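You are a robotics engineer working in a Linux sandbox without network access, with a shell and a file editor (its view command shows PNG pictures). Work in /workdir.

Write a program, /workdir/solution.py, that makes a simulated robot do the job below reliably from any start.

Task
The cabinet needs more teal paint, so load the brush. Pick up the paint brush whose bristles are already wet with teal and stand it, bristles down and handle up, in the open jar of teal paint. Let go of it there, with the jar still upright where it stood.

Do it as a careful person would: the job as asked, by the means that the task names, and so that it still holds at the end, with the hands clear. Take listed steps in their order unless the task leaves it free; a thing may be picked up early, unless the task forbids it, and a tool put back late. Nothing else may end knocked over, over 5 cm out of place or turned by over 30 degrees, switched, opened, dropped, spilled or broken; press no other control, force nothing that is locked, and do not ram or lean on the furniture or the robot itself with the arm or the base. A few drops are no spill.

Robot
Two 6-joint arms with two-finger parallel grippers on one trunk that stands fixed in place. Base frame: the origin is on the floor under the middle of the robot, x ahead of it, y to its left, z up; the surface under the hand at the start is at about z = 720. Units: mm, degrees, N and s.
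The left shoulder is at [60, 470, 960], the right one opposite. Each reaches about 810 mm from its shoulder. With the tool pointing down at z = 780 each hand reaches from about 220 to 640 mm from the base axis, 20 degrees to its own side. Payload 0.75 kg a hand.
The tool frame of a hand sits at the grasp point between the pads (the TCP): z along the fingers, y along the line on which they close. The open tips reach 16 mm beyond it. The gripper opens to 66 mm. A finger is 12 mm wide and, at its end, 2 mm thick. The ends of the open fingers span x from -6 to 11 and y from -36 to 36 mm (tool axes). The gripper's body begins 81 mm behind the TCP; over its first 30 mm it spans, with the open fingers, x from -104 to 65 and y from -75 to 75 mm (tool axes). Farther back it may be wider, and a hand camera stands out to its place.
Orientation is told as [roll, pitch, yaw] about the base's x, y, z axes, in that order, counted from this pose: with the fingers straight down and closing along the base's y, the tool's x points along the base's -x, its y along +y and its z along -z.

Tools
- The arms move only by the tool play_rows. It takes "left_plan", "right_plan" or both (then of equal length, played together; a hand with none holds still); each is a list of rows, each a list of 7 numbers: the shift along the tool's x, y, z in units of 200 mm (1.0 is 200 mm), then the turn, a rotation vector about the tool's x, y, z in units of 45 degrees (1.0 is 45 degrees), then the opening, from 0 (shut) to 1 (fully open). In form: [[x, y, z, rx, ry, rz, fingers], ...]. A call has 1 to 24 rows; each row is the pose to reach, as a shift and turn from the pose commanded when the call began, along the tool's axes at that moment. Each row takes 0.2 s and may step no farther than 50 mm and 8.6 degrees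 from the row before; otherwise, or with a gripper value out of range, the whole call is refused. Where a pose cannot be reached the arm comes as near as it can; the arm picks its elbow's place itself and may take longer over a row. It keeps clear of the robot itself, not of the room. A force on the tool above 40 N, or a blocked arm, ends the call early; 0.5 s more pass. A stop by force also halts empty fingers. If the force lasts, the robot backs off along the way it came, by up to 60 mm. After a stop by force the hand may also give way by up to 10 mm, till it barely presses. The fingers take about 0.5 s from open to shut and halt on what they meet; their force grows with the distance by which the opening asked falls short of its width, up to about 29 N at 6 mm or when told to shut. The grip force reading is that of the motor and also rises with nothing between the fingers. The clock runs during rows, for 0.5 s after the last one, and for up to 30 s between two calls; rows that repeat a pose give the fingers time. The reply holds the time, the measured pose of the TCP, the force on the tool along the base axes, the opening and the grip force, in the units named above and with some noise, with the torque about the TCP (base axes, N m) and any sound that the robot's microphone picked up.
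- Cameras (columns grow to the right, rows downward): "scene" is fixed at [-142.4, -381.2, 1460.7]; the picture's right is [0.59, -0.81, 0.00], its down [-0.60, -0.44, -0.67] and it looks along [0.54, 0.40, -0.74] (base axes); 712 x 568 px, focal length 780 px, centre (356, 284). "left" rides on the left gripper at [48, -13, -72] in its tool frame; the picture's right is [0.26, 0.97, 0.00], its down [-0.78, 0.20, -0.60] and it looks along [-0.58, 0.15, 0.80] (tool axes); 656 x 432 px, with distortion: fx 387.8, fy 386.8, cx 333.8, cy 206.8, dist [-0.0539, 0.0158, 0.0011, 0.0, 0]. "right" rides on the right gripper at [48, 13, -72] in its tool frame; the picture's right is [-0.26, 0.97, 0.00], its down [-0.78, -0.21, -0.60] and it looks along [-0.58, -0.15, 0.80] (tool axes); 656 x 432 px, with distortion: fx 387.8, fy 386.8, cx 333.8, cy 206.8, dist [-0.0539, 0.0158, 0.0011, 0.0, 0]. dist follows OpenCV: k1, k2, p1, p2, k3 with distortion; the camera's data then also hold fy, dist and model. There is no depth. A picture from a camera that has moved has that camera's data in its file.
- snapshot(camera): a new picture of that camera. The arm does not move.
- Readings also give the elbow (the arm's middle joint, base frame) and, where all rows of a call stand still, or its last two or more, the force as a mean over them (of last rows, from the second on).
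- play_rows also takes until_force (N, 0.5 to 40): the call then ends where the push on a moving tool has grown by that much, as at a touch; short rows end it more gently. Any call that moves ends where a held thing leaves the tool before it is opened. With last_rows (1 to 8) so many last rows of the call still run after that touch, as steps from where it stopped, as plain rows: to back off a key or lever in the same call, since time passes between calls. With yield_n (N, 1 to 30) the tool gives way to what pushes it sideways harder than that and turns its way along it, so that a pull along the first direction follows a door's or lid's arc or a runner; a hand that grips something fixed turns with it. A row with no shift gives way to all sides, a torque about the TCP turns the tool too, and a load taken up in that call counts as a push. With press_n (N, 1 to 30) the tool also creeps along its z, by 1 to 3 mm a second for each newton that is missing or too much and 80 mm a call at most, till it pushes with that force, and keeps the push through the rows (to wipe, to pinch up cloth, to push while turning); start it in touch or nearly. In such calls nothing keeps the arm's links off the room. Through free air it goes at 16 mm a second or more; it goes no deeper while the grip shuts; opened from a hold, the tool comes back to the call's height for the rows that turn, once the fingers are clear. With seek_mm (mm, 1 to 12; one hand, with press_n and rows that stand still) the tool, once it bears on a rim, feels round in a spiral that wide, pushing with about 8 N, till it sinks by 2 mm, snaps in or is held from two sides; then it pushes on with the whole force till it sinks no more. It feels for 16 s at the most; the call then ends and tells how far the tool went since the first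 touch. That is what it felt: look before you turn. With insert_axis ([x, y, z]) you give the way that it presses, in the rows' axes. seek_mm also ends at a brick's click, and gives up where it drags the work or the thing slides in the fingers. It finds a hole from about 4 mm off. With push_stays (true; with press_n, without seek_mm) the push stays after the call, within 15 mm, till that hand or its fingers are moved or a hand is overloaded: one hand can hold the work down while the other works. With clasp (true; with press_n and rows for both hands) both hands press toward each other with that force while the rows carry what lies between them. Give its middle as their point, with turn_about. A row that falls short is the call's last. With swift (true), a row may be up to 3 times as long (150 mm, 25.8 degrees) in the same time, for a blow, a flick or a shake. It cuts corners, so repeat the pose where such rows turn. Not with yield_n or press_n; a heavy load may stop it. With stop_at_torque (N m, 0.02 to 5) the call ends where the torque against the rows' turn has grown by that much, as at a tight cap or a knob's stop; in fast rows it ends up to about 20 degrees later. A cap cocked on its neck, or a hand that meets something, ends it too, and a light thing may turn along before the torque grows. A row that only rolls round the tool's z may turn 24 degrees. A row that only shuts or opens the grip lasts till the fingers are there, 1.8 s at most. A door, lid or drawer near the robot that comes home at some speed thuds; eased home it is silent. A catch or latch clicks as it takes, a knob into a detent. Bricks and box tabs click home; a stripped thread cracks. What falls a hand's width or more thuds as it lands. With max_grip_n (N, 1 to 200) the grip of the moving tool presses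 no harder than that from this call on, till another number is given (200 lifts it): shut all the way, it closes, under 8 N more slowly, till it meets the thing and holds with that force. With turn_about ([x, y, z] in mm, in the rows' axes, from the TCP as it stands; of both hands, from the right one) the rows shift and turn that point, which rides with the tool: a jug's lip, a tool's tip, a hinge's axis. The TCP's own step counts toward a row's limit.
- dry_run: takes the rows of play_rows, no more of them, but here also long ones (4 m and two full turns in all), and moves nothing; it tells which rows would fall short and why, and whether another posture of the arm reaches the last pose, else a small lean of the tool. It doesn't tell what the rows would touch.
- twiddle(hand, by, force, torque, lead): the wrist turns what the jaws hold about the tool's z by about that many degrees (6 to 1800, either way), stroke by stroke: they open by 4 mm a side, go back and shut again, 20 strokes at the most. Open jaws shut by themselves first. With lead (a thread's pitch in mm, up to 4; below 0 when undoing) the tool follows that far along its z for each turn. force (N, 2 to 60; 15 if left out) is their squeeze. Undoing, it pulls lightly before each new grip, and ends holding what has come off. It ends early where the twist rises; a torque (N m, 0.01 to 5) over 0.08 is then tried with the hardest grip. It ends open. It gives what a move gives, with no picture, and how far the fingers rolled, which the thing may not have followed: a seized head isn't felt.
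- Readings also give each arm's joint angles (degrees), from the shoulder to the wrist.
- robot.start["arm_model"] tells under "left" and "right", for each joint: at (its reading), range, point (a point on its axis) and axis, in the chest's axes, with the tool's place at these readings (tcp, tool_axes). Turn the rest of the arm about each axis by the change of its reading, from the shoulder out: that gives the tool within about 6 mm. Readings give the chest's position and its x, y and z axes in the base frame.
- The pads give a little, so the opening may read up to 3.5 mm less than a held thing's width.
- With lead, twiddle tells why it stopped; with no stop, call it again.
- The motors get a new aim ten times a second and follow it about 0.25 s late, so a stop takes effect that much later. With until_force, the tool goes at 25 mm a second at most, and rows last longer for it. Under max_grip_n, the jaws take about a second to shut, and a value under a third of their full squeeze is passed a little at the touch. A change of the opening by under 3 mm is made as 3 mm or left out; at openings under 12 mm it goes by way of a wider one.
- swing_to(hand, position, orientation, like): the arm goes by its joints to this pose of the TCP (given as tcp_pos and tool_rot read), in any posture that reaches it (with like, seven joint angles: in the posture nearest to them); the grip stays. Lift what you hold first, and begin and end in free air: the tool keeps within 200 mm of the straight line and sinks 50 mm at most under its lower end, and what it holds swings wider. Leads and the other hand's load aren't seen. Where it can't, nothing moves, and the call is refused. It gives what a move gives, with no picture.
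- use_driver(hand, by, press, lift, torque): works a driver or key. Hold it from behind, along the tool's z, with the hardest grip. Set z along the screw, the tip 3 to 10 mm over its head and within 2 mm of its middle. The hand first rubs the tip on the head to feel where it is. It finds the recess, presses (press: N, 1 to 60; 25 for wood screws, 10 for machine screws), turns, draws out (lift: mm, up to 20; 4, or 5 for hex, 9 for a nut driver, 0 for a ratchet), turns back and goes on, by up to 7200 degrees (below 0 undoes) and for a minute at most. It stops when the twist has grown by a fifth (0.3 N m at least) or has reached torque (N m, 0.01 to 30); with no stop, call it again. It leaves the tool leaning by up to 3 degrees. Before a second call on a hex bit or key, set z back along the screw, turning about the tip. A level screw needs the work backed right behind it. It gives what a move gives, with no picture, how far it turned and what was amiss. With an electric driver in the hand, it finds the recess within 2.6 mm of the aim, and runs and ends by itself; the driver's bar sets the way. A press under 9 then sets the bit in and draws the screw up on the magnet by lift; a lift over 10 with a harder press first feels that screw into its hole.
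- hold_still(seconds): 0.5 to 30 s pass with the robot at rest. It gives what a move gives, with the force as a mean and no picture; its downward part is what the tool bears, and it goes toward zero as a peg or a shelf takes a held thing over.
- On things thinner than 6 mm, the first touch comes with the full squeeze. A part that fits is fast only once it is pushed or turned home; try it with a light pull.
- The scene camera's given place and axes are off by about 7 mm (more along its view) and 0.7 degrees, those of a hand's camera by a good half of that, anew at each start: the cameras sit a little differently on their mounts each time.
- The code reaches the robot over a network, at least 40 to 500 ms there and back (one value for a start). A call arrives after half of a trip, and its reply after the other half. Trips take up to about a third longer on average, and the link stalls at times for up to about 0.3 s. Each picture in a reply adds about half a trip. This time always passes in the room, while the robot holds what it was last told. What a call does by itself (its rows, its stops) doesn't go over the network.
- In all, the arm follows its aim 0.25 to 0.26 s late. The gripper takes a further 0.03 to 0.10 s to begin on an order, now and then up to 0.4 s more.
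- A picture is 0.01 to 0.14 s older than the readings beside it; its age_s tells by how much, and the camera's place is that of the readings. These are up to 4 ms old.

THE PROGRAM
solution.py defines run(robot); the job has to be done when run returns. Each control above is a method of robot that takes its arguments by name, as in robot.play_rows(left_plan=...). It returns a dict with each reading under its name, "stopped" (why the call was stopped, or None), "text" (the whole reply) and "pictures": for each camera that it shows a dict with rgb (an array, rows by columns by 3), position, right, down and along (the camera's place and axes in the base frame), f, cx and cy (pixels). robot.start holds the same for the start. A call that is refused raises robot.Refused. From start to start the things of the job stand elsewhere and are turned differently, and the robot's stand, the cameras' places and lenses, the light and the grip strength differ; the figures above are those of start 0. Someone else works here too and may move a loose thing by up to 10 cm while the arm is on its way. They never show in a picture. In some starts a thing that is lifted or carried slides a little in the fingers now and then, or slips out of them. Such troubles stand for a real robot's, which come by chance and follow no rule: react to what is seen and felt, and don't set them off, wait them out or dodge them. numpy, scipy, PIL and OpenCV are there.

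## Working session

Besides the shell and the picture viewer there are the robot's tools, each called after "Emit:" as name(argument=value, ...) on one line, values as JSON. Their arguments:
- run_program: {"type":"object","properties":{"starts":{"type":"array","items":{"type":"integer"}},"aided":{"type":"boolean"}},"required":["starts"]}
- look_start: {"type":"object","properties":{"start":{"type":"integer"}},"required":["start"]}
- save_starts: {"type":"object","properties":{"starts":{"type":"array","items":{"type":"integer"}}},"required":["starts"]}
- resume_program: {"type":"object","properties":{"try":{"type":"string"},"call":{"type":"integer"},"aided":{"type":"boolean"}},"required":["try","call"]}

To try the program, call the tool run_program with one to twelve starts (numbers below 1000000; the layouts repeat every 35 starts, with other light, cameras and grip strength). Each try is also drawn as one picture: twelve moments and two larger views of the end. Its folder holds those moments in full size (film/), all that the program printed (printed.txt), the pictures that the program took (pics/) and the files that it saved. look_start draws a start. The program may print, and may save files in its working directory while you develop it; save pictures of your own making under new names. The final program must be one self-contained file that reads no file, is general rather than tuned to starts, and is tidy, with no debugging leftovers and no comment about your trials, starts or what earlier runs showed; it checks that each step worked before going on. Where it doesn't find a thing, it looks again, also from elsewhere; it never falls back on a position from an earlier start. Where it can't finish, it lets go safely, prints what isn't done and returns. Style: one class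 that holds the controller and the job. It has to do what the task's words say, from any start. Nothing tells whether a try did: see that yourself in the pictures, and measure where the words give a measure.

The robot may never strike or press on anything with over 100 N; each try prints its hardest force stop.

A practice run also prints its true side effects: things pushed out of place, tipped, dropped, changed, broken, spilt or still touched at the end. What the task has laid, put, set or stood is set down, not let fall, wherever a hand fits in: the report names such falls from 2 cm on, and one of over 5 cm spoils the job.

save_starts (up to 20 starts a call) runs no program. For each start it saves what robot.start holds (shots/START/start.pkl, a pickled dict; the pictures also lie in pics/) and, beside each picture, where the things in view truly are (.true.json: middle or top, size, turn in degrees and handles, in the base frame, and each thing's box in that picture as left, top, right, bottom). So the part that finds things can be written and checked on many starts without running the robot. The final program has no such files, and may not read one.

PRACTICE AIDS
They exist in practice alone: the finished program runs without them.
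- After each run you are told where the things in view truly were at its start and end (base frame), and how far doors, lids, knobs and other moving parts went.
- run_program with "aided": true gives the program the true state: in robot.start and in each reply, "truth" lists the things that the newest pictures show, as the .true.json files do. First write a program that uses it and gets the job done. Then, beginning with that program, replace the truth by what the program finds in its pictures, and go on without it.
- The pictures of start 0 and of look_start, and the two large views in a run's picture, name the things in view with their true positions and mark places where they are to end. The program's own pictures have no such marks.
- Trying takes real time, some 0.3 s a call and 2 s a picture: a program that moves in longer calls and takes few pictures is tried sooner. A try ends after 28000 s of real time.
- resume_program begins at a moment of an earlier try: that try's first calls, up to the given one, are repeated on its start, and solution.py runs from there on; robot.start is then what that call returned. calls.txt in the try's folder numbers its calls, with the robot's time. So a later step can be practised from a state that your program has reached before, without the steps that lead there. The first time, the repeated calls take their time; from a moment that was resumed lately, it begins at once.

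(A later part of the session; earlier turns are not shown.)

```bash
cd /workdir; cat dev/p_arm.py
```

```text
FINGERS_DOWN = turn(1, 180)
PADS = shift(z=10)    # a held brush swings about this point of the tool
FLAT, ON_EDGE = np.eye(4), shift(z=10) @ turn(0, 90)    # how a brush can lie on the table


class BrushLoader:
    """Controller and job."""

    def __init__(self, robot):
        self.robot = robot
        self.state = robot.start
        self.arms = {hand: self.read_arm(robot.start, hand) for hand in HANDS}
        self.slack = {hand: np.zeros(6) for hand in HANDS}
        self.fingers = {hand: 1.0 for hand in HANDS}
        self.holder = None      # the hand that holds the brush
        self.seat = None        # the brush's pose in that hand's tool frame
        self.in_hand = None     # the same as measured at the jar, which takes up the arm's own error
        self.jar = None         # the jar's foot
        self.brush = None       # the brush's pose on the table, as if it lay flat
        self.lie = FLAT         # how it really lies there
        self.stood = None       # the brush's pose in the jar, once it may be there
        self.table_views = []   # latest pictures that show where the table is free
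        self.jar_sights = {}    # for each camera: its pose, the jar's pose as it had it, and the edges it saw
        self.tried_grasps = []      # hand and tool pose of each grasp that was set out for
        self.tried_bearings = []    # the ways of leaning the brush that were tried with the present grip

    # ------------------------------------------------------------------ arm geometry

    @staticmethod
    def read_arm(start, hand):
        model = start["arm_model"][hand]
        shoulder, elbow, wrist = np.array(model["point"])[[1, 3, 5]]
        upper = elbow - shoulder
        crank = heading([upper[2], upper @ np.cross(model["axis"][1], UP)]) - model["at"][1]
        limits = np.delete(np.array(model["range"], float), 2, axis=0)
        limits[2, 0], limits[4, 0] = crank + 10, 8.0    # a bent elbow and wrist keep the arm off singular postures
        return {
            "shoulder": shoulder + start["chest position"],
            "lengths": [np.linalg.norm(link) for link in (upper, wrist - elbow, model["tcp"] - wrist)],
            "crank": crank,
            "sign": np.sign(model["axis"][0][2]),
            "limits": limits,
        }

    def forward(self, hand, joints):
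        """Tool pose and elbow position at these joint angles."""
        arm = self.arms[hand]
        (upper, fore, tool), sign = arm["lengths"], arm["sign"]
        elbow = (shift(*arm["shoulder"]) @ turn(2, sign * joints[0])
                 @ turn(1, joints[1] + arm["crank"]) @ shift(z=upper))
        pose = (elbow @ turn(1, joints[2] - arm["crank"]) @ shift(z=fore) @ turn(2, sign * joints[3])
                @ turn(1, joints[4]) @ turn(2, sign * joints[5]) @ shift(z=tool))
        return pose, elbow[:3, 3]

    def inverse(self, hand, pose):
        """Joint angles for a tool pose, elbow up; they may lie outside the joints' ranges."""
        arm = self.arms[hand]
        (upper, fore, tool), sign = arm["lengths"], arm["sign"]
        wrist = pose[:3, 3] - tool * pose[:3, 2] - arm["shoulder"]
        if np.linalg.norm(wrist) > upper + fore + 2:
            return np.full(6, 999.0)
        bend = np.arccos(np.clip((wrist @ wrist - upper ** 2 - fore ** 2) / (2 * upper * fore), -1, 1))
        lean = np.degrees(np.arctan2(np.hypot(*wrist[:2]), wrist[2])
                          - np.arctan2(fore * np.sin(bend), upper + fore * np.cos(bend)))
        rest = (turn(2, heading(wrist)) @ turn(1, lean + np.degrees(bend))).T @ pose
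        return np.array([sign * heading(wrist), lean - arm["crank"], np.degrees(bend) + arm["crank"],
                         sign * heading(rest[:2, 2]), np.degrees(np.arccos(np.clip(rest[2, 2], -1, 1))),
                         sign * heading([-rest[2, 0], rest[2, 1]])])

    def joint_room(self, hand, pose):
        """Degrees left to the nearest joint limit; the shoulder's count double, as it moves least."""
        joints, limits = self.inverse(hand, pose), self.arms[hand]["limits"]
        return (np.minimum(joints - limits[:, 0], limits[:, 1] - joints) * [1, 2, 1, 1, 1, 1]).min()

    def spheres(self, hand, pose):
        """Hand, forearm and upper arm as rows of x, y, z, radius."""
        _, elbow = self.forward(hand, self.inverse(hand, pose))
        own = apply(pose, HAND_SPHERES[:, :3])
        links = np.r_[np.linspace(own[-1], elbow, 7)[1:], np.linspace(elbow, self.arms[hand]["shoulder"], 6)[1:]]
        return np.r_[np.c_[own, HAND_SPHERES[:, 3]], np.c_[links, np.full(len(links), 36.0)]]

    @staticmethod
    def brush_spheres(pose):
        stations = np.arange(10.0, BRUSH_LENGTH, 21.0)
        return np.c_[apply(pose, stations[:, None] * [1, 0, 0]),
                     np.interp(stations, BRUSH_STATIONS, BRUSH_HALF_WIDTHS)]

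    @staticmethod
    def gap_between(first, second):
        distance = np.linalg.norm(first[:, None, :3] - second[None, :, :3], axis=-1)
        return (distance - first[:, None, 3] - second[None, :, 3]).min()

    @staticmethod
    def gap_to_plate(spheres):
        outside = np.maximum(np.maximum(PLATE_LOW - spheres[:, :3], spheres[:, :3] - PLATE_HIGH), 0)
        return (np.linalg.norm(outside, axis=1) - spheres[:, 3]).min()

    def gap_to_jar(self, spheres):
        if self.jar is None:
            return np.inf
        aside = np.linalg.norm(spheres[:, :2] - self.jar[:2], axis=1) - JAR_RADIUS - 2
        above = spheres[:, 2] - TABLE_Z - JAR_HEIGHT
        return (np.hypot(np.maximum(aside, 0), np.maximum(above, 0)) - spheres[:, 3]).min()

    def clearance(self, hand, pose, obstacles=None):
        """Least gap of the arm to table clutter, jar, robot and `obstacles` (spheres)."""
        arm = self.spheres(hand, pose)
        own, body = arm[:len(HAND_SPHERES)], arm[len(FINGER_SPHERES):]
        turrets = np.array([[*(self.arms[side]["shoulder"] - drop * UP), 75.0]
                            for side in HANDS for drop in (30, 100)])
        gaps = [self.gap_to_plate(arm), self.gap_to_jar(arm),
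                (body[:, 2] - body[:, 3]).min() - TABLE_Z - 22,
                self.gap_between(own, np.r_[turrets, arm[-5:]]),
                (own[:, 0] - own[:, 3]).min() - HAND_X_RANGE[0], HAND_X_RANGE[1] - (own[:, 0] + own[:, 3]).max()]
        if obstacles is not None:
            gaps.append(self.gap_between(arm, obstacles) - 25)
        return min(gaps)

    def fits(self, hand, poses, obstacles=None, room=6.0, gap=12.0):
        return all(self.joint_room(hand, pose) >= room and self.clearance(hand, pose, obstacles) >= gap
                   for pose in poses)

    def in_the_way(self, hand):
        """Spheres of the other arm, and of the brush if that arm holds it or it stands in the jar."""
        other = OTHER[hand]
        brush = self.pose(other) @ self.in_hand if self.holder == other else self.stood
        spheres = self.spheres(other, self.pose(other))
        return spheres if brush is None else np.r_[spheres, self.brush_spheres(brush)]

    # ------------------------------------------------------------------ paths

    @staticmethod
    def line(start, end, step=25.0, step_degrees=6.0):
        """Poses along the straight line and the shortest turn, without the start."""
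        twist = twist_between(start, end)
        count = int(max(np.linalg.norm(twist[:3]) / step, np.linalg.norm(twist[3:]) / step_degrees)) + 1
        return [twisted(start, twist * k / count) for k in range(1, count + 1)]

    def lines(self, poses, step=20.0, step_degrees=6.0):
        return [pose for start, end in zip(poses, poses[1:]) for pose in self.line(start, end, step, step_degrees)]

    def raised(self, hand, pose, height):
        """The pose lifted to that height, and drawn towards the shoulder as far as the arm's reach asks."""
        upper, fore, tool = self.arms[hand]["lengths"]
        wrist = pose[:3, 3] - tool * pose[:3, 2] - self.arms[hand]["shoulder"]
        rise, reach = max(0.0, height - pose[2, 3]), max(np.linalg.norm(wrist), 0.96 * (upper + fore))
        pull = max(0.0, np.hypot(*wrist[:2]) - np.sqrt(max(0.0, reach ** 2 - (wrist[2] + rise) ** 2)))
        return shift(*(rise * UP - pull * unit(wrist * [1, 1, 0]))) @ pose

    def paths(self, hand, start, end):
        """Ways to a pose: straight; straight, but turning as the joints would; by the joints alone."""
        yield self.line(start, end)
        first, last = self.inverse(hand, start), self.inverse(hand, end)
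        count = int(max(np.abs(last - first).max() / 5, np.linalg.norm((end - start)[:3, 3]) / 22)) + 1
        swing = [self.forward(hand, joints)[0] for joints in np.linspace(first, last, count + 1)[1:]]
        yield list(self.placed(swing, np.linspace(start[:3, 3], end[:3, 3], count + 1)[1:]))
        yield swing

    def leg(self, hand, start, end, obstacles, lowest):
        """The first of these ways that is smooth for the joints and keeps clear of everything, or None."""
        room = min(2.0, self.joint_room(hand, start) - 1)
        gap = min(15.0, self.clearance(hand, start, obstacles) - 3, self.clearance(hand, end, obstacles) - 3)
        lowest = min(lowest, start[2, 3] - 5, end[2, 3] - 5)
        for path in self.paths(hand, start, end):
            joints = np.array([self.inverse(hand, pose) for pose in [start] + path])
            if (np.abs(np.diff(joints, axis=0)).max() < 14 and min(pose[2, 3] for pose in path) >= lowest
                    and self.fits(hand, path, obstacles, room, gap)):
                return path
        return None

    def route(self, hand, start, end, obstacles, lowest=CARRY_Z - 20):
        """A path that goes up, across and down as far as it has to, or None."""
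        raised = partial(self.raised, hand)
        detours = [[raised(start, height), raised(end, height)] for height in (lowest + 10, 1060, 1140)]
        if min(start[2, 3], end[2, 3]) > 890:
            detours += [[raised(start, lowest + 10)], [raised(end, lowest + 10)], []]
        detours.append([raised(start, CARRY_Z), self.parking_pose(hand), raised(end, CARRY_Z)])
        for detour in detours:
            stops = [start] + [pose for pose in detour if not np.allclose(pose, start) and not np.allclose(pose, end)]
            if not self.fits(hand, stops[1:], obstacles, 2.0, 5.0):
                continue
            legs = [self.leg(hand, here, there, obstacles, lowest) for here, there in zip(stops, stops[1:] + [end])]
            if all(legs):
                return sum(legs, [])
        return None

    def parking_pose(self, hand):
        x, y, z = self.arms[hand]["shoulder"]
        return shift(x + 250, y * 0.9, z + 120) @ FINGERS_DOWN

    # ------------------------------------------------------------------ moving

    def pose(self, hand):
        pose = shift(*self.state[hand + "_tcp_pos"])
        pose[:3, :3] = Rotation.from_euler("xyz", self.state[hand + "_tool_rot"], degrees=True).as_matrix()
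        return pose @ FINGERS_DOWN

    def opening(self, hand):
        return self.state[hand + "_opening"]

    def play(self, hand, twists, **options):
        rows = [[*(twist[:3] / 200), *(twist[3:] / 45), self.fingers[hand]] for twist in twists]
        try:
            self.state = self.robot.play_rows(**{hand + "_plan": np.array(rows).tolist()}, **options)
        except self.robot.Refused as refusal:
            raise Setback(f"a move was refused ({refusal})") from None
        if self.holder == hand and self.opening(hand) < LEAST_HELD_WIDTH:
            self.holder = None
            if np.linalg.norm((self.pose(hand) @ self.in_hand)[:2, 3] - self.jar[:2]) < JAR_RADIUS:
                self.stood = self.standing(0.0, 0.0)
            raise Setback("the brush slipped out of the fingers")

    def follow(self, hand, path, **options):
        """Go along a path, leading each joint by its dead band; tells whether it ran to its end."""
        joints, slack = self.inverse(hand, self.pose(hand)), self.slack[hand]
        aims = [self.forward(hand, joints + JOINT_SAG + slack)[0]]
        first = joints
        for pose in path:
            before, joints = joints, self.inverse(hand, pose)
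            if np.abs(joints - before).max() > 40:
                raise Setback("a pose is out of the arm's reach")
            slack = np.clip(slack + 5 * (joints - before), -DEAD_BAND, DEAD_BAND)
            aims += self.line(aims[-1], self.forward(hand, joints + JOINT_SAG + slack)[0], 45.0, 8.0)
        done, base = True, 0
        while done and base < len(aims) - 1:
            chunk = [twist_between(aims[base], aim) for aim in aims[base + 1:base + 25]]
            turned = np.array([np.linalg.norm(twist[3:]) for twist in chunk])
            chunk = chunk[:max(1, int(np.cumprod(turned < 120).sum()))]
            self.play(hand, chunk, **options)
            base += len(chunk)
            done = not self.state["stopped"] and "out of reach" not in self.state["text"]
        reached = self.inverse(hand, self.pose(hand))
        lagging = np.where(np.abs(reached - first) < 0.5, joints - reached, 0)
        self.slack[hand] = np.clip(slack + lagging, -DEAD_BAND, DEAD_BAND)
        self.note("follow", hand, path[-1], len(path))
        return done

    def move(self, hand, path):
        if not self.follow(hand, path):
            raise Setback(f"the {hand} arm did not get through ({self.state['stopped'] or 'out of reach'})")

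    def ease_off(self, hand, push):
        """Take back a part of the command (base frame) that the hand could not follow."""
        rows = int(np.linalg.norm(push) / 20) + 1
        self.play(hand, np.linspace(0, np.r_[-push @ self.pose(hand)[:3, :3], 0, 0, 0], rows + 1)[1:])

    def settle(self, hand, target, point=(0, 0, 0), tolerance=2.5, step=25.0):
        """Go straight to a pose and correct until `point` (tool frame) is within the tolerance."""
        push = np.zeros(3)
        for _ in range(4):
            self.move(hand, self.line(self.pose(hand), target, step))
            if np.linalg.norm(apply(self.pose(hand), point) - apply(target, point)) < tolerance:
                return
            push += (target - self.pose(hand))[:3, 3]
            if np.linalg.norm(push) > 25 or (push[2] < -5 and self.state[hand + "_force"][2] > 16):
                self.ease_off(hand, push)
                raise Setback(f"something is in the {hand} hand's way")

    def touch_down(self, hand, target, leeway):
        """Step down until the hand or its load rests, at most `leeway` below `target`, and take the push off."""
        push = np.zeros(3)
        for _ in range(20):
            height = (self.pose(hand) - target)[2, 3]
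            goal = shift(z=height - (3.0 if height < 10 else 4.5)) @ target
            if not self.follow(hand, [goal]):
                return
            lag = (goal - self.pose(hand))[:3, 3]
            push = lag + (push if lag[2] < -1.5 else 0)
            pressing = self.state[hand + "_force"][2] > 16 and lag[2] < -1
            if pressing or -push[2] > 4 + 0.6 * max(height, 0) or (goal - target)[2, 3] < -leeway:
                break
        self.ease_off(hand, push - 2 * UP)
        self.note("follow", hand, target, 0)

    def bend_elbow(self, hand):
        """Draw an outstretched arm in by its joints, as straight moves do not tell which way the elbow gives."""
        joints = np.delete(self.state[hand + "_joint angles"], 2)
        bend = joints[2] - self.arms[hand]["crank"]
        if bend > 12:
            return
        joints += (25 - bend) * np.array([0, -0.5, 1, 0, -0.5, 0])
        pose = self.forward(hand, joints)[0]
        orientation = Rotation.from_matrix((pose @ FINGERS_DOWN)[:3, :3]).as_euler("xyz", degrees=True)
        try:
            self.state = self.robot.swing_to(hand=hand, position=pose[:3, 3].tolist(),
                                             orientation=orientation.tolist(), like=np.insert(joints, 2, 0).tolist())
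        except self.robot.Refused as refusal:
            print(f"The {hand} arm stays outstretched ({refusal}).")

    def rise(self, hand, height):
        start = self.pose(hand)
        if start[2, 3] < height - 5:
            heights = np.linspace(start[2, 3], height, int((height - start[2, 3]) / 25) + 2)[1:]
            self.follow(hand, [self.raised(hand, start, z) for z in heights])

    def travel(self, hand, target, lowest=CARRY_Z - 20):
        path = self.route(hand, self.pose(hand), target, self.in_the_way(hand), lowest)
        if path is None:
            raise Setback(f"there is no clear way for the {hand} arm")
        self.move(hand, path)

    def park(self, hand):
        if np.linalg.norm((self.pose(hand) - self.parking_pose(hand))[:3, 3]) > 30:
            self.travel(hand, self.parking_pose(hand))

    def park_both(self):
        """Park the hand that has a clear way first."""
        left_first = self.route("left", self.pose("left"), self.parking_pose("left"), self.in_the_way("left"))
        for hand in HANDS if left_first else HANDS[::-1]:
            self.park(hand)

    def set_fingers(self, hand, opening, rows=3):
        self.fingers[hand] = float(np.clip(opening / FULL_OPENING, 0, 1))
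        self.play(hand, [np.zeros(6)] * rows)

    def look(self, camera):
        return self.make_view(camera, self.robot.snapshot(camera=camera)["pictures"][camera])
```

```bash
cd /workdir; cat dev/p_vision.py; cat dev/build.sh; cat dev/p_dev.py
```

```text
    # ------------------------------------------------------------------ pictures

    @staticmethod
    def make_view(name, picture):
        """A picture as camera pose, lens, and maps of warmth (wood > 0 > teal) and of what robot or glare hide."""
        rgb = cv2.GaussianBlur(picture["rgb"].astype(np.float32), (0, 0), 0.7)
        light, clipped = rgb.sum(axis=2), rgb > 251
        grey = (light > 300) & (light < 720) & (np.ptp(rgb, axis=2) < 0.08 * light) & ~clipped.any(axis=2)
        if grey.any():
            rgb /= 3 * np.median(rgb[grey] / light[grey][:, None], axis=0)
        # An overexposed channel is guessed from the others: grey, unless green shows more than blue, as wood does.
        red, green, blue = np.moveaxis(rgb, 2, 0)
        blue = np.where(clipped[..., 2], rgb.max(axis=2), blue)
        yellowed = np.maximum(green, blue + np.clip(6 * (green - blue), 0, 0.2 * blue))
        green = np.where(clipped[..., 0] & clipped[..., 1], yellowed, green)
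        red = np.where(clipped[..., 0], np.maximum(red, green + 0.6 * (green - blue)), red)
        warmth = (red - blue) / np.maximum(red + green + blue, 330)
        dark = (light < 270) & (np.abs(warmth) < 0.05)
        axes = np.array([picture["right"], picture["down"], picture["along"]], float).T
        pose = shift(*picture["position"])
        pose[:3, :3] = Rotation.from_matrix(axes).as_matrix()
        return {
            "name": name, "pose": pose, "warmth": warmth,
            "height_error": 9.0 if name == "scene" else 14.0,
            "angle_error": 0.7 if name == "scene" else 4.0,
            "dark": dark, "hidden": dark | (clipped[..., 1] & (np.abs(warmth) < 0.015)),
            "focal": np.array([picture["f"], picture.get("fy", picture["f"])]),
            "centre": np.array([picture["cx"], picture["cy"]]) - 0.5,
            "radial": np.asarray(picture.get("dist", (0.0, 0.0)))[:2],
        }

    @staticmethod
    def project(view, points):
        local = (points - view["pose"][:3, 3]) @ view["pose"][:3, :3]
        flat = local[..., :2] / np.maximum(local[..., 2:], 1.0)
        r2 = np.minimum((flat ** 2).sum(axis=-1, keepdims=True), 2.0)
        k1, k2 = view["radial"]
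        return flat * (1 + r2 * (k1 + r2 * k2)) * view["focal"] + view["centre"]

    def sample(self, view, points):
        """Warmth at these points, and whether the picture shows them."""
        height, width = view["warmth"].shape
        pixel = np.rint(self.project(view, points)).astype(int)
        col, row = pixel[..., 0].clip(0, width - 1), pixel[..., 1].clip(0, height - 1)
        inside = (col == pixel[..., 0]) & (row == pixel[..., 1])
        return view["warmth"][row, col], inside & ~view["hidden"][row, col]

    @staticmethod
    def share(values, seen, doubt):
        """Mean over the seen samples, drawn towards `doubt` where few are seen."""
        weight = np.where(seen, 1.0, 0.15)
        return (np.where(seen, values, doubt) * weight).sum(axis=-1) / weight.sum(axis=-1)

    # ------------------------------------------------------------------ how the things look

    @staticmethod
    def brush_outline(poses, eye, stations, sides):
        """Points of the brush's outline as seen from `eye`, and the outward way there."""
        axis, across, tip = poses[..., None, :3, 0], poses[..., None, :3, 1], poses[..., None, :3, 3]
        outward = unit(np.cross(axis, tip - eye))
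        facing = np.tanh(8 * (outward * across).sum(axis=-1, keepdims=True))
        half = np.interp(stations, BRUSH_STATIONS, BRUSH_HALF_WIDTHS)[:, None]
        round_part = np.minimum(half, BRUSH_HALF_THICKNESS)
        reach = (half - round_part) * facing * across + round_part * outward
        return tip + stations[:, None] * axis + sides[:, None] * reach, outward

    def brush_score(self, view, poses, lowest=0.0):
        """How much each pose shows teal tips, bare bristles, a ferrule and a wooden handle (0 to 1).

        What lies nearer to the tips than station `lowest` is left out, as hidden in the jar.
        """
        eye = view["pose"][:3, 3]

        def part(stations, sides, beyond=0.0):
            stations, sides = np.array(list(itertools.product(stations, sides)), float).T
            points, outward = self.brush_outline(poses, eye, stations, sides)
            warmth, seen = self.sample(view, points + beyond * sides[:, None] * outward)
            return warmth, seen & (stations >= lowest)

        def wooden(warmth):
            return np.clip((warmth - 0.015) / 0.03, 0, 1)

        paint, seen_paint = part((6, 12, 18), (-0.7, 0, 0.7))
        bristle, seen_bristle = part((35, 42), (-0.7, -0.25, 0.25, 0.7))
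        ferrule, seen_ferrule = part((56, 64, 72), (-0.6, 0, 0.6))
        shoulder, seen_shoulder = part((86, 92, 98), (-0.7, 0, 0.7))
        handle, seen_handle = part(range(125, 222, 12), (-0.5, 0.5))
        beside, seen_beside = part((38, 90, 120, 140, 160, 180, 200, 220), (-1, 1), 7.0)
        parts = [(PAINT_END, np.clip(-paint / 0.12, 0, 1), seen_paint, 0.7),
                 (BRISTLE_END, np.clip(bristle / 0.08, 0, 1), seen_bristle, 0.7),
                 (FERRULE_END, 1 - np.clip((np.abs(ferrule) - 0.04) / 0.04, 0, 1), seen_ferrule, 0.8),
                 (SHOULDER_END, wooden(shoulder), seen_shoulder, 0.6),
                 (BRUSH_LENGTH, wooden(handle), seen_handle, 0.6),
                 (BRUSH_LENGTH, 1 - 0.7 * wooden(beside), seen_beside, 0.9)]
        return np.prod([self.share(*looks) for end, *looks in parts if end > lowest], axis=0)

    def brush_edges(self, pose, eye, lowest=0.0):
        """Edge points, their tangents, their outward ways and the sign of the warmth inside."""
        axis, across, face = pose[:3, :3].T
        stations = np.repeat(np.r_[4:23:4, 32:46:3, 84:225:4], 2).astype(float)
        sides = np.resize([-1.0, 1.0], len(stations))
        points, outward = self.brush_outline(pose, eye, stations, sides)
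        ahead, _ = self.brush_outline(pose, eye, stations + 2, sides)
        edges = [(points, ahead - points, sides[:, None] * outward, np.sign(stations - PAINT_END))]
        near_face = face * np.tanh(4 * unit(eye - pose[:3, 3]) @ face) * BRUSH_HALF_THICKNESS
        for station, way, sign, half, lift in ((1.0, -1, -1, 14, 0), (PAINT_END, -1, 1, 14, 1),
                                               (BRISTLE_END, 1, 1, 13, 1), (FERRULE_END, -1, 1, 13, 1),
                                               (BRUSH_LENGTH - 0.5, 1, 1, 1, 0)):
            line = pose[:3, 3] + station * axis + lift * near_face + np.linspace(-half, half, 5)[:, None] * across
            edges.append((line, np.tile(across, (5, 1)), np.tile(way * axis, (5, 1)), np.full(5, sign)))
        columns = [np.concatenate(column) for column in zip(*edges)]
        shown = (columns[0] - pose[:3, 3]) @ axis > lowest - 1
        return [column[shown] for column in columns]

    @staticmethod
    def jar_outline(eyes, count, grow=0.0):
        """Closed outline in the jar's frame as seen from `eyes`: far rim, side, near foot, side."""
        bearing = np.arctan2(eyes[..., 1:2], eyes[..., 0:1])
        distance = np.hypot(eyes[..., 0:1], eyes[..., 1:2])
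        tangent = np.arccos(np.minimum(JAR_RADIUS / (distance + 1e-9), 0.99))
        arc, side = np.linspace(-1, 1, 2 * count), np.linspace(12, 60, count)
        ones = np.ones(count)
        angle = bearing + np.concatenate([np.pi + arc * (np.pi - tangent), -tangent * ones,
                                          arc * tangent, tangent * ones], axis=-1)
        radius = grow + np.repeat([RIM_RADIUS, JAR_RADIUS, FOOT_RADIUS, JAR_RADIUS], [2 * count, count] * 2)
        height = np.r_[np.full(2 * count, JAR_HEIGHT - 0.5 + grow), side[::-1],
                       np.full(2 * count, JAR_FLOOR - 0.6 * grow), side]
        return np.stack([radius * np.cos(angle), radius * np.sin(angle), height + 0 * angle], axis=-1)

    def jar_score(self, view, poses):
        """How much each upright pose shows a teal rim, foot and sides with no teal around them (0 to 1)."""
        feet = poses[:, None, :3, 3]
        eyes = view["pose"][:3, 3] - poses[:, :3, 3]
        angle = np.linspace(0, 2 * np.pi, 20, endpoint=False)
        circle = np.c_[np.cos(angle), np.sin(angle), 0 * angle]

        def teal(points):
            warmth, seen = self.sample(view, feet + points)
            return np.clip((-warmth - 0.02) / 0.06, 0, 1), np.clip((warmth - 0.02) / 0.02, 0, 1), seen

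        paint, label, seen = teal(self.jar_outline(eyes, 6, -2.5))
        around, _, _ = teal(self.jar_outline(eyes, 6, 3.5))
        rim_edge, body_edge = slice(0, 12), slice(12, None)
        border = paint * (1 - around)
        rim = self.share(border[:, rim_edge], seen[:, rim_edge], 0.0)
        body = self.share(np.maximum(border, 0.6 * label)[:, body_edge], seen[:, body_edge], 0.2)
        ring = teal((RIM_RADIUS - 1) * circle + (JAR_HEIGHT - 1) * UP)[0].mean(axis=-1)
        mouth = teal(30 * circle + JAR_HEIGHT * UP)[0].mean(axis=-1)
        return rim * (0.2 + 0.8 * body) * ring * (0.7 + 0.3 * mouth) * np.minimum(1, seen.mean(axis=-1) / 0.6)

    def jar_edges(self, pose, eye):
        """Like brush_edges; along the sides the edge is either teal paint or the warm label."""
        points = apply(pose, self.jar_outline(apply(np.linalg.inv(pose), eye), 14))
        tangents = np.concatenate([np.gradient(run, axis=0) for run in np.split(points, [28, 42, 70])])
        outward = points - apply(pose, [0, 0, JAR_HEIGHT / 2])
        order = np.r_[0:84, 28:42, 70:84]
        return points[order], tangents[order], outward[order], np.where(np.arange(len(order)) < 84, -1, 1)

    # ------------------------------------------------------------------ fitting a thing to pictures

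    def match_edges(self, view, edges, pose, reach_mm):
        """Seek the model's edges in the picture; gives model points, image normals and found offsets."""
        eye = view["pose"][:3, 3]
        points, tangents, outward, signs = edges(pose, eye)
        pixels = self.project(view, points)
        along = unit(self.project(view, points + unit(tangents)) - pixels)
        normals = np.c_[-along[:, 1], along[:, 0]]
        normals *= np.sign(((self.project(view, points + unit(outward)) - pixels) * normals).sum(1))[:, None]
        reach = int(max(3, reach_mm * view["focal"][0] / np.linalg.norm(points.mean(axis=0) - eye)))
        steps = np.arange(-reach - 2, reach + 3)
        lines = (pixels[:, None] + steps[:, None] * normals[:, None]).astype(np.float32)
        profile = cv2.remap(view["warmth"], lines[..., 0], lines[..., 1], cv2.INTER_LINEAR,
                            borderMode=cv2.BORDER_REPLICATE) * signs[:, None]
        drop = profile[:, :-2] - profile[:, 2:]
        inner, peaks = profile[:, :-4], drop[:, 1:-1]
        usable = (peaks >= drop[:, :-2]) & (peaks >= drop[:, 2:]) & (peaks > 0.012) & (inner > 0.02)
        merit = np.where(usable, np.sqrt(np.abs(peaks)) / (1 + (steps[2:-2] / reach) ** 2), 0)
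        best, index = merit.argmax(axis=1), np.arange(len(points))
        before, at, after = (drop[index, best + k] for k in range(3))
        offsets = steps[best + 2] + 0.5 * (after - before) / np.maximum(2 * at - before - after, 1e-6)
        size = np.array(view["warmth"].shape[::-1])
        found = (merit.max(axis=1) > 0) & ((pixels > 3) & (pixels < size - 4)).all(axis=1)
        targets = (pixels * normals).sum(axis=1) + offsets
        return view, apply(np.linalg.inv(pose), points[found]), normals[found], targets[found]

    def solve_pose(self, matches, pose, prior, spread, scale, centre=np.eye(4)):
        """Robust least squares on matched edges, held near `prior`; also gives how many edges agree."""
        def misses(candidate):
            return np.concatenate([(self.project(view, apply(candidate, points)) * normals).sum(axis=1) - targets
                                   for view, points, normals, targets in matches])

        def residuals(candidate):
            return np.r_[misses(candidate), twist_between(prior @ centre, candidate @ centre) / spread]

        for _ in range(6):
            error = residuals(pose)
            slopes = np.array([residuals(twisted(pose, 0.01 * step)) - error for step in np.eye(6)]).T / 0.01
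            weights = np.r_[0.3 / (1 + (error[:-6] / scale) ** 2), np.ones(6)]
            weighted = slopes.T * weights
            pose = twisted(pose, -np.linalg.solve(weighted @ slopes, weighted @ error))
        return pose, int((np.abs(misses(pose)) < 1.5).sum())

    def fit(self, view, edges, pose, spread):
        prior, agreeing = pose, 0
        for reach_mm, scale in ((6, 3.0), (4.5, 2.0), (3, 1.2), (2.5, 0.8)):
            matches = [self.match_edges(view, edges, pose, reach_mm)]
            pose, agreeing = self.solve_pose(matches, pose, prior, np.array(spread, float), scale)
        return pose, agreeing

    @staticmethod
    def best_pose(score, view, poses):
        if not len(poses):
            return None, 0.0
        scores = np.concatenate([score(view, poses[k:k + 4000]) for k in range(0, len(poses), 4000)])
        return poses[scores.argmax()], float(scores.max())

    @staticmethod
    def grid(low, high, step, z):
        xs, ys = np.meshgrid(np.arange(low[0], high[0], step), np.arange(low[1], high[1], step))
        return np.c_[xs.ravel(), ys.ravel(), np.full(xs.size, z)]

    @staticmethod
    def placed(turns, positions):
        poses = np.array(np.broadcast_to(turns, (len(positions), 4, 4)))
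        poses[:, :3, 3] = positions
        return poses

    @staticmethod
    def agrees(view, pose, place):
        """Whether a thing seen at `pose` may be at `place`, given how far the camera's aim can be off."""
        distance = np.linalg.norm(place - view["pose"][:3, 3])
        return np.linalg.norm(pose[:2, 3] - place[:2]) < 8 + distance * np.radians(1.6 * view["angle_error"])

    def find_jar(self, view, near=None, within=140.0):
        """Pose of the jar as this view has it, and how many edges agree; where expected, it may be half hidden."""
        low, high = WORK_AREA if near is None else (near[:2] - within, near[:2] + within)
        levels = np.arange(-2.4, 2.5, 0.6) * view["height_error"]
        feet = np.concatenate([self.grid(low, high, 3.0, TABLE_Z + level) for level in levels])
        spokes = [[[x * radius, y * radius, JAR_HEIGHT - 2] for radius in (35, 39, 43)]
                  for x, y in ((0, 1), (0, -1), (1, 0), (-1, 0))]
        feet = feet[self.sample(view, feet[:, None] + np.array(spokes)[:, 1])[0].min(axis=1) < -0.03]
        on_rim = self.sample(view, feet[:, None, None] + spokes)[0].min(axis=2) < -0.03
        feet = feet[on_rim.sum(axis=1) >= 3]
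        pose, score = self.best_pose(self.jar_score, view, self.placed(np.eye(4), feet))
        self.note("jar", view, pose, score)
        expected = score > 0 and near is not None and self.agrees(view, pose, near)
        if score < (0.25 if expected else 0.42):
            return None, 0
        height, tilt = view["height_error"], view["angle_error"]
        pose, agreeing = self.fit(view, self.jar_edges, pose, (30, 30, height, tilt, tilt, 0.01))
        self.note("jarfit", view, pose, agreeing)
        return (pose, agreeing) if agreeing >= 36 else (None, 0)

    def warm_spots(self, view, near, least_warmth):
        """Points at about the height of a lying brush where the picture shows wood or bristles."""
        low, high = WORK_AREA if near is None else (near[:2] - 150, near[:2] + 150)
        levels = np.arange(-2, 3) * view["height_error"]
        spots = np.concatenate([self.grid(low, high, 5.0, BRUSH_AXIS_Z + level) for level in levels])
        warmth, seen = self.sample(view, spots)
        return spots[seen & (warmth > least_warmth)]

    def find_lying_brush(self, view, near=None):
        """Pose of the wet brush on the table as this view has it, or None."""
        spots, poses = self.warm_spots(view, near, 0.06), []
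        for yaw in range(0, 360, 4):
            turned = turn(2, yaw)
            tips = spots - (PAINT_END + BRISTLE_END) / 2 * turned[:3, 0]
            warmth, seen = self.sample(view, tips + PAINT_END / 2 * turned[:3, 0])
            poses.append(self.placed(turned, tips[seen & (warmth < -0.08)]))
        for lie, least_score in ((FLAT, 0.45), (ON_EDGE, 0.6 if near is None else 0.3)):
            pose = self.confirm_lying_brush(view, shift(z=-lie[2, 3]) @ np.concatenate(poses) @ lie, least_score, 45)
            if pose is not None:
                return pose
        return None

    def find_tucked_brush(self, view, near=None):
        """Pose of a brush whose tips the base plate hides, found by its handle; or None."""
        spots, poses = self.warm_spots(view, near, 0.04), []
        for yaw in range(-88, 89, 4):
            turned = turn(2, yaw)
            tips = spots - NECK * turned[:3, 0]
            on_handle = self.sample(view, spots + 55 * turned[:3, 0])[0] > 0.03
            poses.append(self.placed(turned, tips[on_handle & (tips[:, 0] < PLATE_HIGH[0] + PLATE_MARGIN)]))
        return self.confirm_lying_brush(view, np.concatenate(poses), 0.28, 45)

    @staticmethod
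    def plate_mask(view):
        """The colourless pixels that may show the base plate and not the table."""
        rows, cols = np.indices(view["warmth"].shape)
        flat = (np.dstack([cols, rows]) - view["centre"]) / view["focal"]
        rays, eye = flat @ view["pose"][:3, :2].T + view["pose"][:3, 2], view["pose"][:3, 3]
        run = rays[..., 0] / np.maximum(-rays[..., 2], 0.01)
        ahead = np.minimum(*(eye[0] + run * max(eye[2] - corner[2], 0) for corner in (PLATE_LOW, PLATE_HIGH)))
        return (ahead < PLATE_HIGH[0] + PLATE_MARGIN) & (np.abs(view["warmth"]) < 0.03)

    def confirm_lying_brush(self, view, poses, least_score, least_edges):
        """The best of these poses fitted to the picture, or None if it does not look enough like the brush."""
        view = dict(view, hidden=view["hidden"] | self.plate_mask(view))
        pose, score = self.best_pose(self.brush_score, view, poses)
        self.note("brush", view, pose, score)
        if score < least_score:
            return None
        height, tilt = view["height_error"], view["angle_error"]
        pose, agreeing = self.fit(view, self.brush_edges, pose, (30, 30, height, tilt, tilt, 10))
        self.note("brushfit", view, pose, agreeing)
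        return pose if agreeing >= least_edges else None

cd /workdir; cat dev/p_head.py dev/p_arm.py dev/p_vision.py dev/p_plan.py dev/p_job.py > dev/core.py
if [ "$1" = final ]; then grep -v 'self\.note(' dev/core.py > solution.py; else cat dev/core.py dev/p_dev.py > solution.py; fi


import pickle as _pk, builtins as _b
np.set_printoptions(precision=1, suppress=True, linewidth=200)
_LOG = []
_F = open('log.txt', 'w')
def _p(*a, loud=False):
    _b.print(*a, file=_F, flush=True)
    if loud: _b.print(*a)
def print(*a): _p(*a, loud=True)
def _true(rep, tag='', loud=False):
    T = {t['name']: t for t in rep.get("truth") or []}
    t, j = T.get('wet paint brush'), T.get('teal paint jar')
    s = ''
    if t:
        s += f"{t['centre']} yaw {t['yaw']} tilt {t['tilt']} z {t['foot_top_z']}"
        if j and t['tilt'] > 30:
            c, y, e = np.array(t['centre']), np.radians(t['yaw']), np.radians(t['tilt'])
            h = -np.array([np.cos(y), np.sin(y)])
            d = c[:2] - 114 * np.cos(e) * h - j['centre'][:2]
            s += f" tip along {d @ h:.1f} across {h[0]*d[1]-h[1]*d[0]:.1f}"
    if j: s += f" jar {j['centre']}"
    if s: _p('    TRUE', tag, s, loud=loud)
def _note(self, kind, a, b, c):
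    t = self.state.get("time", 0)
    if kind == "follow":
        e = (self.pose(a) - b)[:3, 3]
        _p(f"  {t} mv {a[0]} n{c} to {b[:3,3].round()} err {e} {np.linalg.norm(twist_between(b, self.pose(a))[3:]):.1f}d F {self.state[a+'_force']} op {self.opening(a)} {self.state['stopped'] or ''}",
              [l for l in self.state['text'].split('\n') if not l.startswith(('left_', 'right_', 'time', 'chest', 'left joints', 'right joints'))] or '')
    elif kind == "plan":
        _p(f"{t} PLAN {a} station {b[0,3]:.0f} tilt {np.degrees(np.arcsin(-b[0,2])):.0f} roll {np.degrees(np.arcsin(b[2,1])):.0f} side {int(b[1,1]<0)} to {c[-1][:3,3].round()} jar {self.jar} neck {apply(self.brush,[NECK,0,0])} yaw {heading(self.brush[:3,0]):.0f}")
    elif kind == "grasp":
        _p(f"{t} GRASP neck {apply(b,[NECK,0,0])} yaw {heading(b[:3,0]):.1f}")
    elif kind == "shut":
        _p(f"{t} SHUT opening {self.opening(a)} want {c:.1f} grip {self.state[a+'_grasp_force']} tcp {self.pose(a)[:3,3]} F {self.state[a+'_force']}")
    elif kind == "stage":
        _p(f"{t} STAGE {c[0]} miss {c[1]:.1f} tip-jar {b[:3,3]-self.jar} axis {(b[:3,0]*100).round()} nudge {c[2]}")
    elif kind == "joint":
        _p(f"{t} JOINT {[v['name'] for v in a]} agree {c[0]} change {c[1]}")
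        for v in a: _LOG.append((kind, v['index'], v['pose'], b))
    elif kind == "stands":
        _p(f"{t} STANDS {[v['name'] for v in a]} score {c:.2f} lean {np.degrees(np.arccos(b[2,0])):.0f}")
        for v in a: _LOG.append((kind, v['index'], v['pose'], b))
    elif kind == "seat":
        _p(f"{t} SEAT slight {c[0]:.2f} best {c[1]:.2f} change {c[2]} centre {apply(b,[114,0,0])} axis {(b[:3,0]*100).round()}")
        _LOG.append((kind, a['index'], a['pose'], b))
    elif kind == "peek":
        if self.robot.start.get("truth") is not None:
            _true(self.robot.snapshot(camera="scene" if c == "end" else OTHER[a]), c, loud=False)
    else:
        where = None if b is None else (b[:3, 3] if kind.startswith('jar') else apply(b, [NECK, 0, 0]))
        _p(f"    {kind} {a['name']}#{a['index']} {c:.2f} {where if kind.endswith('fit') or c < 0.5 else ''}")
        if b is not None: _LOG.append((kind, a['index'], a['pose'], b))
BrushLoader.note = _note
_PICS = []
def _look(self, camera):
    rep = self.robot.snapshot(camera=camera)
    _PICS.append((camera, rep["pictures"][camera]))
    _true(rep)
    return dict(self.make_view(camera, rep["pictures"][camera]), index=len(_PICS) - 1)
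BrushLoader.look = _look
_run = run
def run(robot):
    try: _run(robot)
    finally: _pk.dump((_PICS, _LOG), open('log.pkl', 'wb'))
_PLAYS = []
_play = BrushLoader.play
def _play_logged(self, hand, twists, **options):
    before = self.state
    try: _play(self, hand, twists, **options)
    finally:
        keep = lambda s: {k: v for k, v in s.items() if k not in ('pictures', 'arm_model', 'truth')}
        _PLAYS.append((hand, [np.array(t) for t in twists], keep(before), keep(self.state), self.holder))
        _pk.dump((_PLAYS, self.arms), open('plays.pkl', 'wb'))
BrushLoader.play = _play_logged
```

```bash
cd /workdir; ls runs | tail -8; ls runs/055*; cat runs/055*/log.txt | cut -c1-220 | head -150
```

```text
053_start9168
053_start9181
053_start9219
053_start9257
054_start5066
054_start9126
054_start9161
055_start5066
calls.txt
film
film.png
log.pkl
log.txt
pics
plays.pkl
printed.txt
solution.py
    TRUE  [206.0, 98.0, 727.0] yaw -78.0 tilt 0 z [719.0, 734.0] jar [307.0, -43.0, 764.0]
    jar scene#0 0.78 
    jarfit scene#0 70.00 [330.1 -20.9 736. ]
    brush scene#0 0.99 
    brushfit scene#0 111.00 [217.4 129.  721.5]
27.4 PLAN left station 88 tilt -15 roll 20 side 0 to [305. 149. 741.] jar [330.1 -20.9 720. ] neck [217.4 129.  727. ] yaw 102
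  35.0 mv l n21 to [228.  79. 907.] err [ 4.8 -0.7  3.4] 0.3d F [1.2, -3.2, 7.1] op 66.1  
    TRUE  [206.0, 98.0, 727.0] yaw -78.0 tilt 0 z [719.0, 734.0] jar [307.0, -43.0, 764.0]
    brush left#1 0.31 [182.4 149.  713. ]
    brushfit left#1 27.00 [186.2 145.9 714.5]
    brush left#1 0.99 
    brushfit left#1 97.00 [198.9 100.8 731.7]
The brush does not lie where the grasp was planned.
35.0 PLAN left station 73 tilt 0 roll 0 side 0 to [321. 168. 748.] jar [330.1 -20.9 720. ] neck [198.9 100.8 727. ] yaw 105
  41.6 mv l n21 to [169.  76. 907.] err [ 0.2  0.5 -0.1] 0.4d F [3.2, -3.4, 6.9] op 66.1  
    TRUE  [206.0, 98.0, 727.0] yaw -78.0 tilt 0 z [719.0, 734.0] jar [307.0, -43.0, 764.0]
    brush left#2 0.37 [188.9 125.8 755. ]
    brushfit left#2 19.00 [191.1 132.7 738.3]
    brush left#2 0.21 [233.7 -16.4 727. ]
    brush left#2 0.24 [183.4  93.3 699. ]
Setback: the brush is no longer where it was seen.
  43.5 mv l n2 to [169.  77. 945.] err [-0.9  0.6  0.6] 0.2d F [-0.3, 1.3, -10.0] op 66.1  
  50.8 mv l n18 to [ 310.  423. 1080.] err [-2.4  0.   2.2] 0.6d F [1.5, -1.7, -5.1] op 66.1  
    TRUE  [206.0, 98.0, 727.0] yaw -78.0 tilt 0 z [719.0, 734.0] jar [307.0, -43.0, 764.0]
    jar scene#3 0.78 
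    jarfit scene#3 71.00 [330.2 -20.9 736.1]
    brush scene#3 0.99 
    brushfit scene#3 112.00 [217.5 128.7 721.3]
50.8 PLAN left station 88 tilt -15 roll 20 side 0 to [305. 148. 741.] jar [330.2 -20.9 720. ] neck [217.5 128.7 727. ] yaw 102
  58.0 mv l n21 to [228.  78. 907.] err [-0.1 -0.8 -1.3] 1.0d F [2.2, -3.6, 6.6] op 66.1  
    TRUE  [206.0, 98.0, 727.0] yaw -78.0 tilt 0 z [719.0, 734.0] jar [307.0, -43.0, 764.0]
    brush left#4 0.32 [182.5 153.7 713. ]
    brushfit left#4 25.00 [186.4 146.6 714.8]
    brush left#4 0.97 
    brushfit left#4 97.00 [199.  101.3 731.5]
The brush does not lie where the grasp was planned.
58.0 PLAN left station 73 tilt 0 roll 0 side 0 to [321. 168. 748.] jar [330.2 -20.9 720. ] neck [199.  101.3 727. ] yaw 105
  64.8 mv l n21 to [169.  77. 907.] err [-1.2 -0.5 -1.4] 0.3d F [2.2, -4.1, 6.6] op 66.1  
    TRUE  [206.0, 98.0, 727.0] yaw -78.0 tilt 0 z [719.0, 734.0] jar [307.0, -43.0, 764.0]
    brush left#5 0.37 [189.  126.3 755. ]
    brushfit left#5 18.00 [190.1 132.4 741.2]
    brush left#5 0.21 [233.8 -15.9 727. ]
    brush left#5 0.21 [211.6 110.1 699. ]
Setback: the brush is no longer where it was seen.
  66.5 mv l n2 to [168.  76. 945.] err [ 0.8  0.9 -0.6] 0.6d F [-1.1, 1.8, -8.9] op 66.1  
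  73.7 mv l n18 to [ 310.  423. 1080.] err [-2.8 -0.1  3.9] 0.5d F [-0.1, -0.5, -5.7] op 66.1  
    TRUE  [206.0, 98.0, 727.0] yaw -78.0 tilt 0 z [719.0, 734.0] jar [307.0, -43.0, 764.0]
    jar scene#6 0.78 
    jarfit scene#6 70.00 [330.1 -20.9 736. ]
    brush scene#6 1.00 
    brushfit scene#6 113.00 [217.8 128.8 722. ]
73.7 PLAN left station 65 tilt 15 roll -20 side 1 to [296. 127. 741.] jar [330.1 -20.9 720. ] neck [217.8 128.8 727. ] yaw 102
  80.5 mv l n17 to [214. 148. 907.] err [-0.9 -0.8 -2.8] 1.1d F [1.1, -5.2, 5.4] op 66.1  
    TRUE  [206.0, 98.0, 727.0] yaw -78.0 tilt 0 z [719.0, 734.0] jar [307.0, -43.0, 764.0]
    brush left#7 0.32 [187.8 158.8 713. ]
    brushfit left#7 20.00 [191.4 149.3 717.6]
    brush left#7 0.98 
    brushfit left#7 95.00 [200.3 104.8 725.9]
The brush does not lie where the grasp was planned.
    TRUE  [206.0, 98.0, 727.0] yaw -78.0 tilt 0 z [719.0, 734.0] jar [307.0, -43.0, 764.0]
  86.9 mv l n17 to [ 310.  423. 1080.] err [-3.1 -0.1  5.1] 1.3d F [-0.4, -0.9, -7.5] op 66.1  
    TRUE  [206.0, 98.0, 727.0] yaw -78.0 tilt 0 z [719.0, 734.0] jar [307.0, -43.0, 764.0]
  91.6 mv l n15 to [ 166.  105. 1022.] err [ 3.6  0.9 -2.4] 0.7d F [-5.7, 14.7, -4.7] op 66.1  
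    TRUE  [206.0, 98.0, 727.0] yaw -78.0 tilt 0 z [719.0, 734.0] jar [307.0, -43.0, 764.0]
  94.5 mv l n6 to [ 166.  -25. 1022.] err [-0.7 -0.  -1.1] 0.4d F [-8.8, 25.2, -10.0] op 66.1  
    TRUE  [206.0, 98.0, 727.0] yaw -78.0 tilt 0 z [719.0, 734.0] jar [307.0, -43.0, 764.0]
  98.4 mv l n11 to [ 166.  235. 1022.] err [-0.6 -0.8  5. ] 1.2d F [7.0, -10.8, 1.6] op 66.1  
    TRUE  [206.0, 98.0, 727.0] yaw -78.0 tilt 0 z [719.0, 734.0] jar [307.0, -43.0, 764.0]
  101.6 mv l n7 to [ 256.  105. 1022.] err [ 0.   1.5 -8.4] 1.1d F [-11.0, 15.8, -6.7] op 66.1  
    TRUE  [206.0, 98.0, 727.0] yaw -78.0 tilt 0 z [719.0, 734.0] jar [307.0, -43.0, 764.0]
  104.9 mv l n8 to [158. -25. 975.] err [ 0.4 -0.7 -0.2] 0.2d F [-4.1, 23.5, -7.4] op 66.1  
    TRUE  [206.0, 98.0, 727.0] yaw -78.0 tilt 0 z [719.0, 734.0] jar [307.0, -43.0, 764.0]
  109.3 mv l n13 to [ 256.  235. 1022.] err [-0.1 -0.5  3.9] 1.0d F [10.8, -10.6, 1.6] op 66.1  
    TRUE  [206.0, 98.0, 727.0] yaw -78.0 tilt 0 z [719.0, 734.0] jar [307.0, -43.0, 764.0]
109.3 PLAN left station 73 tilt 0 roll 0 side 0 to [321. 171. 748.] jar [330.1 -20.9 720. ] neck [200.3 104.8 727. ] yaw 104
  114.1 mv l n11 to [170.  81. 907.] err [-0.7  0.6 -2.2] 0.6d F [3.1, -3.2, 6.4] op 66.1  
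    TRUE  [206.0, 98.0, 727.0] yaw -78.0 tilt 0 z [719.0, 734.0] jar [307.0, -43.0, 764.0]
    brush left#16 0.36 [190.3 119.8 741. ]
    brushfit left#16 20.00 [193.  120.1 738.1]
    brush left#16 0.21 [234.2 -17.6 727. ]
    brush left#16 0.19 [241.7 -25.7 699. ]
Setback: the brush is no longer where it was seen.
  115.9 mv l n2 to [169.  81. 945.] err [ 0.3  0.8 -0.3] 0.3d F [-0.5, 1.7, -8.9] op 66.1  
  123.0 mv l n18 to [ 310.  423. 1080.] err [-1.9 -0.   1.2] 0.4d F [0.0, -0.8, -6.5] op 66.1  
    TRUE  [206.0, 98.0, 727.0] yaw -78.0 tilt 0 z [719.0, 734.0] jar [307.0, -43.0, 764.0]
    jar scene#17 0.78 
    jarfit scene#17 71.00 [330.2 -20.9 736. ]
    brush scene#17 1.00 
    brushfit scene#17 111.00 [217.3 128.8 721.1]
123.0 PLAN left station 88 tilt -15 roll 20 side 0 to [305. 148. 741.] jar [330.2 -20.9 720. ] neck [217.3 128.8 727. ] yaw 102
  130.6 mv l n21 to [228.  79. 907.] err [ 1.2 -0.3 -1.5] 1.0d F [1.9, -2.0, 6.9] op 66.1  
    TRUE  [206.0, 98.0, 727.0] yaw -78.0 tilt 0 z [719.0, 734.0] jar [307.0, -43.0, 764.0]
    brush left#18 0.31 [192.3 133.8 755. ]
    brushfit left#18 24.00 [190.3 130.6 747.5]
    brush left#18 0.98 
    brushfit left#18 96.00 [199.  101.2 731.2]
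The brush does not lie where the grasp was planned.
130.6 PLAN left station 73 tilt 0 roll 0 side 0 to [321. 168. 748.] jar [330.2 -20.9 720. ] neck [199.  101.2 727. ] yaw 105
  137.3 mv l n21 to [169.  77. 907.] err [-0.  -0.6 -0.5] 0.6d F [3.6, -3.4, 5.8] op 66.1  
    TRUE  [206.0, 98.0, 727.0] yaw -78.0 tilt 0 z [719.0, 734.0] jar [307.0, -43.0, 764.0]
    brush left#19 0.33 [189.  126.2 755. ]
    brushfit left#19 19.00 [189.9 131.8 742.8]
    brush left#19 0.21 [233.7 -16.  727. ]
    brush left#19 0.21 [183.4  93.6 699. ]
Setback: the brush is no longer where it was seen.
  139.2 mv l n2 to [169.  76. 945.] err [-0.9  0.5  0.4] 0.4d F [-2.3, 2.0, -8.7] op 66.1  
  146.4 mv l n18 to [ 310.  423. 1080.] err [-2.9  0.5 -0.5] 0.5d F [0.2, 0.6, -7.7] op 66.1  
    TRUE  [206.0, 98.0, 727.0] yaw -78.0 tilt 0 z [719.0, 734.0] jar [307.0, -43.0, 764.0]
    jar scene#20 0.78 
    jarfit scene#20 71.00 [330.3 -20.7 736.3]
    brush scene#20 1.00 
    brushfit scene#20 111.00 [217.4 128.9 721.4]
146.4 PLAN left station 88 tilt -15 roll 20 side 0 to [305. 149. 741.] jar [330.3 -20.7 720. ] neck [217.4 128.9 727. ] yaw 102
  153.9 mv l n21 to [228.  79. 907.] err [ 1.8 -0.7 -0.1] 0.9d F [1.1, -3.1, 6.6] op 66.1  
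    TRUE  [206.0, 98.0, 727.0] yaw -78.0 tilt 0 z [719.0, 734.0] jar [307.0, -43.0, 764.0]
    brush left#21 0.30 [187.4 148.9 741. ]
    brushfit left#21 23.00 [188.8 147.1 729.8]
    brush left#21 0.98 
    brushfit left#21 95.00 [199.  101.2 733.1]
The brush does not lie where the grasp was planned.
    TRUE  [206.0, 98.0, 727.0] yaw -78.0 tilt 0 z [719.0, 734.0] jar [307.0, -43.0, 764.0]
  160.9 mv l n21 to [ 310.  423. 1080.] err [-3.6 -0.2  3.4] 0.9d F [0.4, -0.8, -9.0] op 66.1  
    TRUE  [206.0, 98.0, 727.0] yaw -78.0 tilt 0 z [719.0, 734.0] jar [307.0, -43.0, 764.0]
  165.6 mv l n15 to [ 164.  101. 1022.] err [ 3.7  0.4 -2.3] 0.8d F [-7.4, 15.1, -7.7] op 66.1  
    TRUE  [206.0, 98.0, 727.0] yaw -78.0 tilt 0 z [719.0, 734.0] jar [307.0, -43.0, 764.0]
  168.5 mv l n6 to [ 164.  -29. 1022.] err [-0.2 -0.1 -1.1] 0.4d F [-9.0, 26.7, -10.4] op 66.1  
    TRUE  [206.0, 98.0, 727.0] yaw -78.0 tilt 0 z [719.0, 734.0] jar [307.0, -43.0, 764.0]
  172.3 mv l n11 to [ 164.  231. 1022.] err [ 1.3 -1.2  4.8] 1.2d F [6.4, -10.7, 2.1] op 66.1  
    TRUE  [206.0, 98.0, 727.0] yaw -78.0 tilt 0 z [719.0, 734.0] jar [307.0, -43.0, 764.0]
  175.5 mv l n7 to [ 254.  101. 1022.] err [ 0.   1.8 -8. ] 1.0d F [-11.3, 15.2, -7.0] op 66.1  
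    TRUE  [206.0, 98.0, 727.0] yaw -78.0 tilt 0 z [719.0, 734.0] jar [307.0, -43.0, 764.0]
  178.9 mv l n8 to [156. -29. 975.] err [-0.4  0.9 -0.5] 0.5d F [-3.6, 23.4, -5.9] op 66.1  
    TRUE  [206.0, 98.0, 727.0] yaw -78.0 tilt 0 z [719.0, 734.0] jar [307.0, -43.0, 764.0]
  183.2 mv l n13 to [ 254.  231. 1022.] err [ 0.2 -2.4  2.6] 1.3d F [10.4, -10.6, 2.2] op 66.1  
    TRUE  [206.0, 98.0, 727.0] yaw -78.0 tilt 0 z [719.0, 734.0] jar [307.0, -43.0, 764.0]
183.2 PLAN left station 73 tilt 0 roll 0 side 0 to [321. 168. 748.] jar [330.3 -20.7 720. ] neck [199.  101.2 727. ] yaw 105
  188.1 mv l n11 to [169.  77. 907.] err [-1.   1.8 -3.2] 0.9d F [3.2, -3.3, 6.2] op 66.1  
    TRUE  [206.0, 98.0, 727.0] yaw -78.0 tilt 0 z [719.0, 734.0] jar [307.0, -43.0, 764.0]
    brush left#30 0.37 [189.  126.2 755. ]
    brushfit left#30 20.00 [191.  132.3 738.3]
    brush left#30 0.21 [233.9 -15.9 727. ]
    brush left#30 0.15 [121.8  28.  699. ]
Setback: the brush is no longer where it was seen.
  189.8 mv l n2 to [168.  78. 945.] err [-0.4  1.3 -0.2] 0.5d F [-2.1, 1.3, -8.8] op 66.1  
  197.0 mv l n18 to [ 310.  423. 1080.] err [-3.3 -0.2  3.3] 0.6d F [0.0, -1.1, -8.1] op 66.1  
    TRUE  [206.0, 98.0, 727.0] yaw -78.0 tilt 0 z [719.0, 734.0] jar [307.0, -43.0, 764.0]
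    jar scene#31 0.78 
    jarfit scene#31 72.00 [330.1 -20.8 736. ]
    brush scene#31 0.99 
    brushfit scene#31 112.00 [217.6 128.7 721.5]
```

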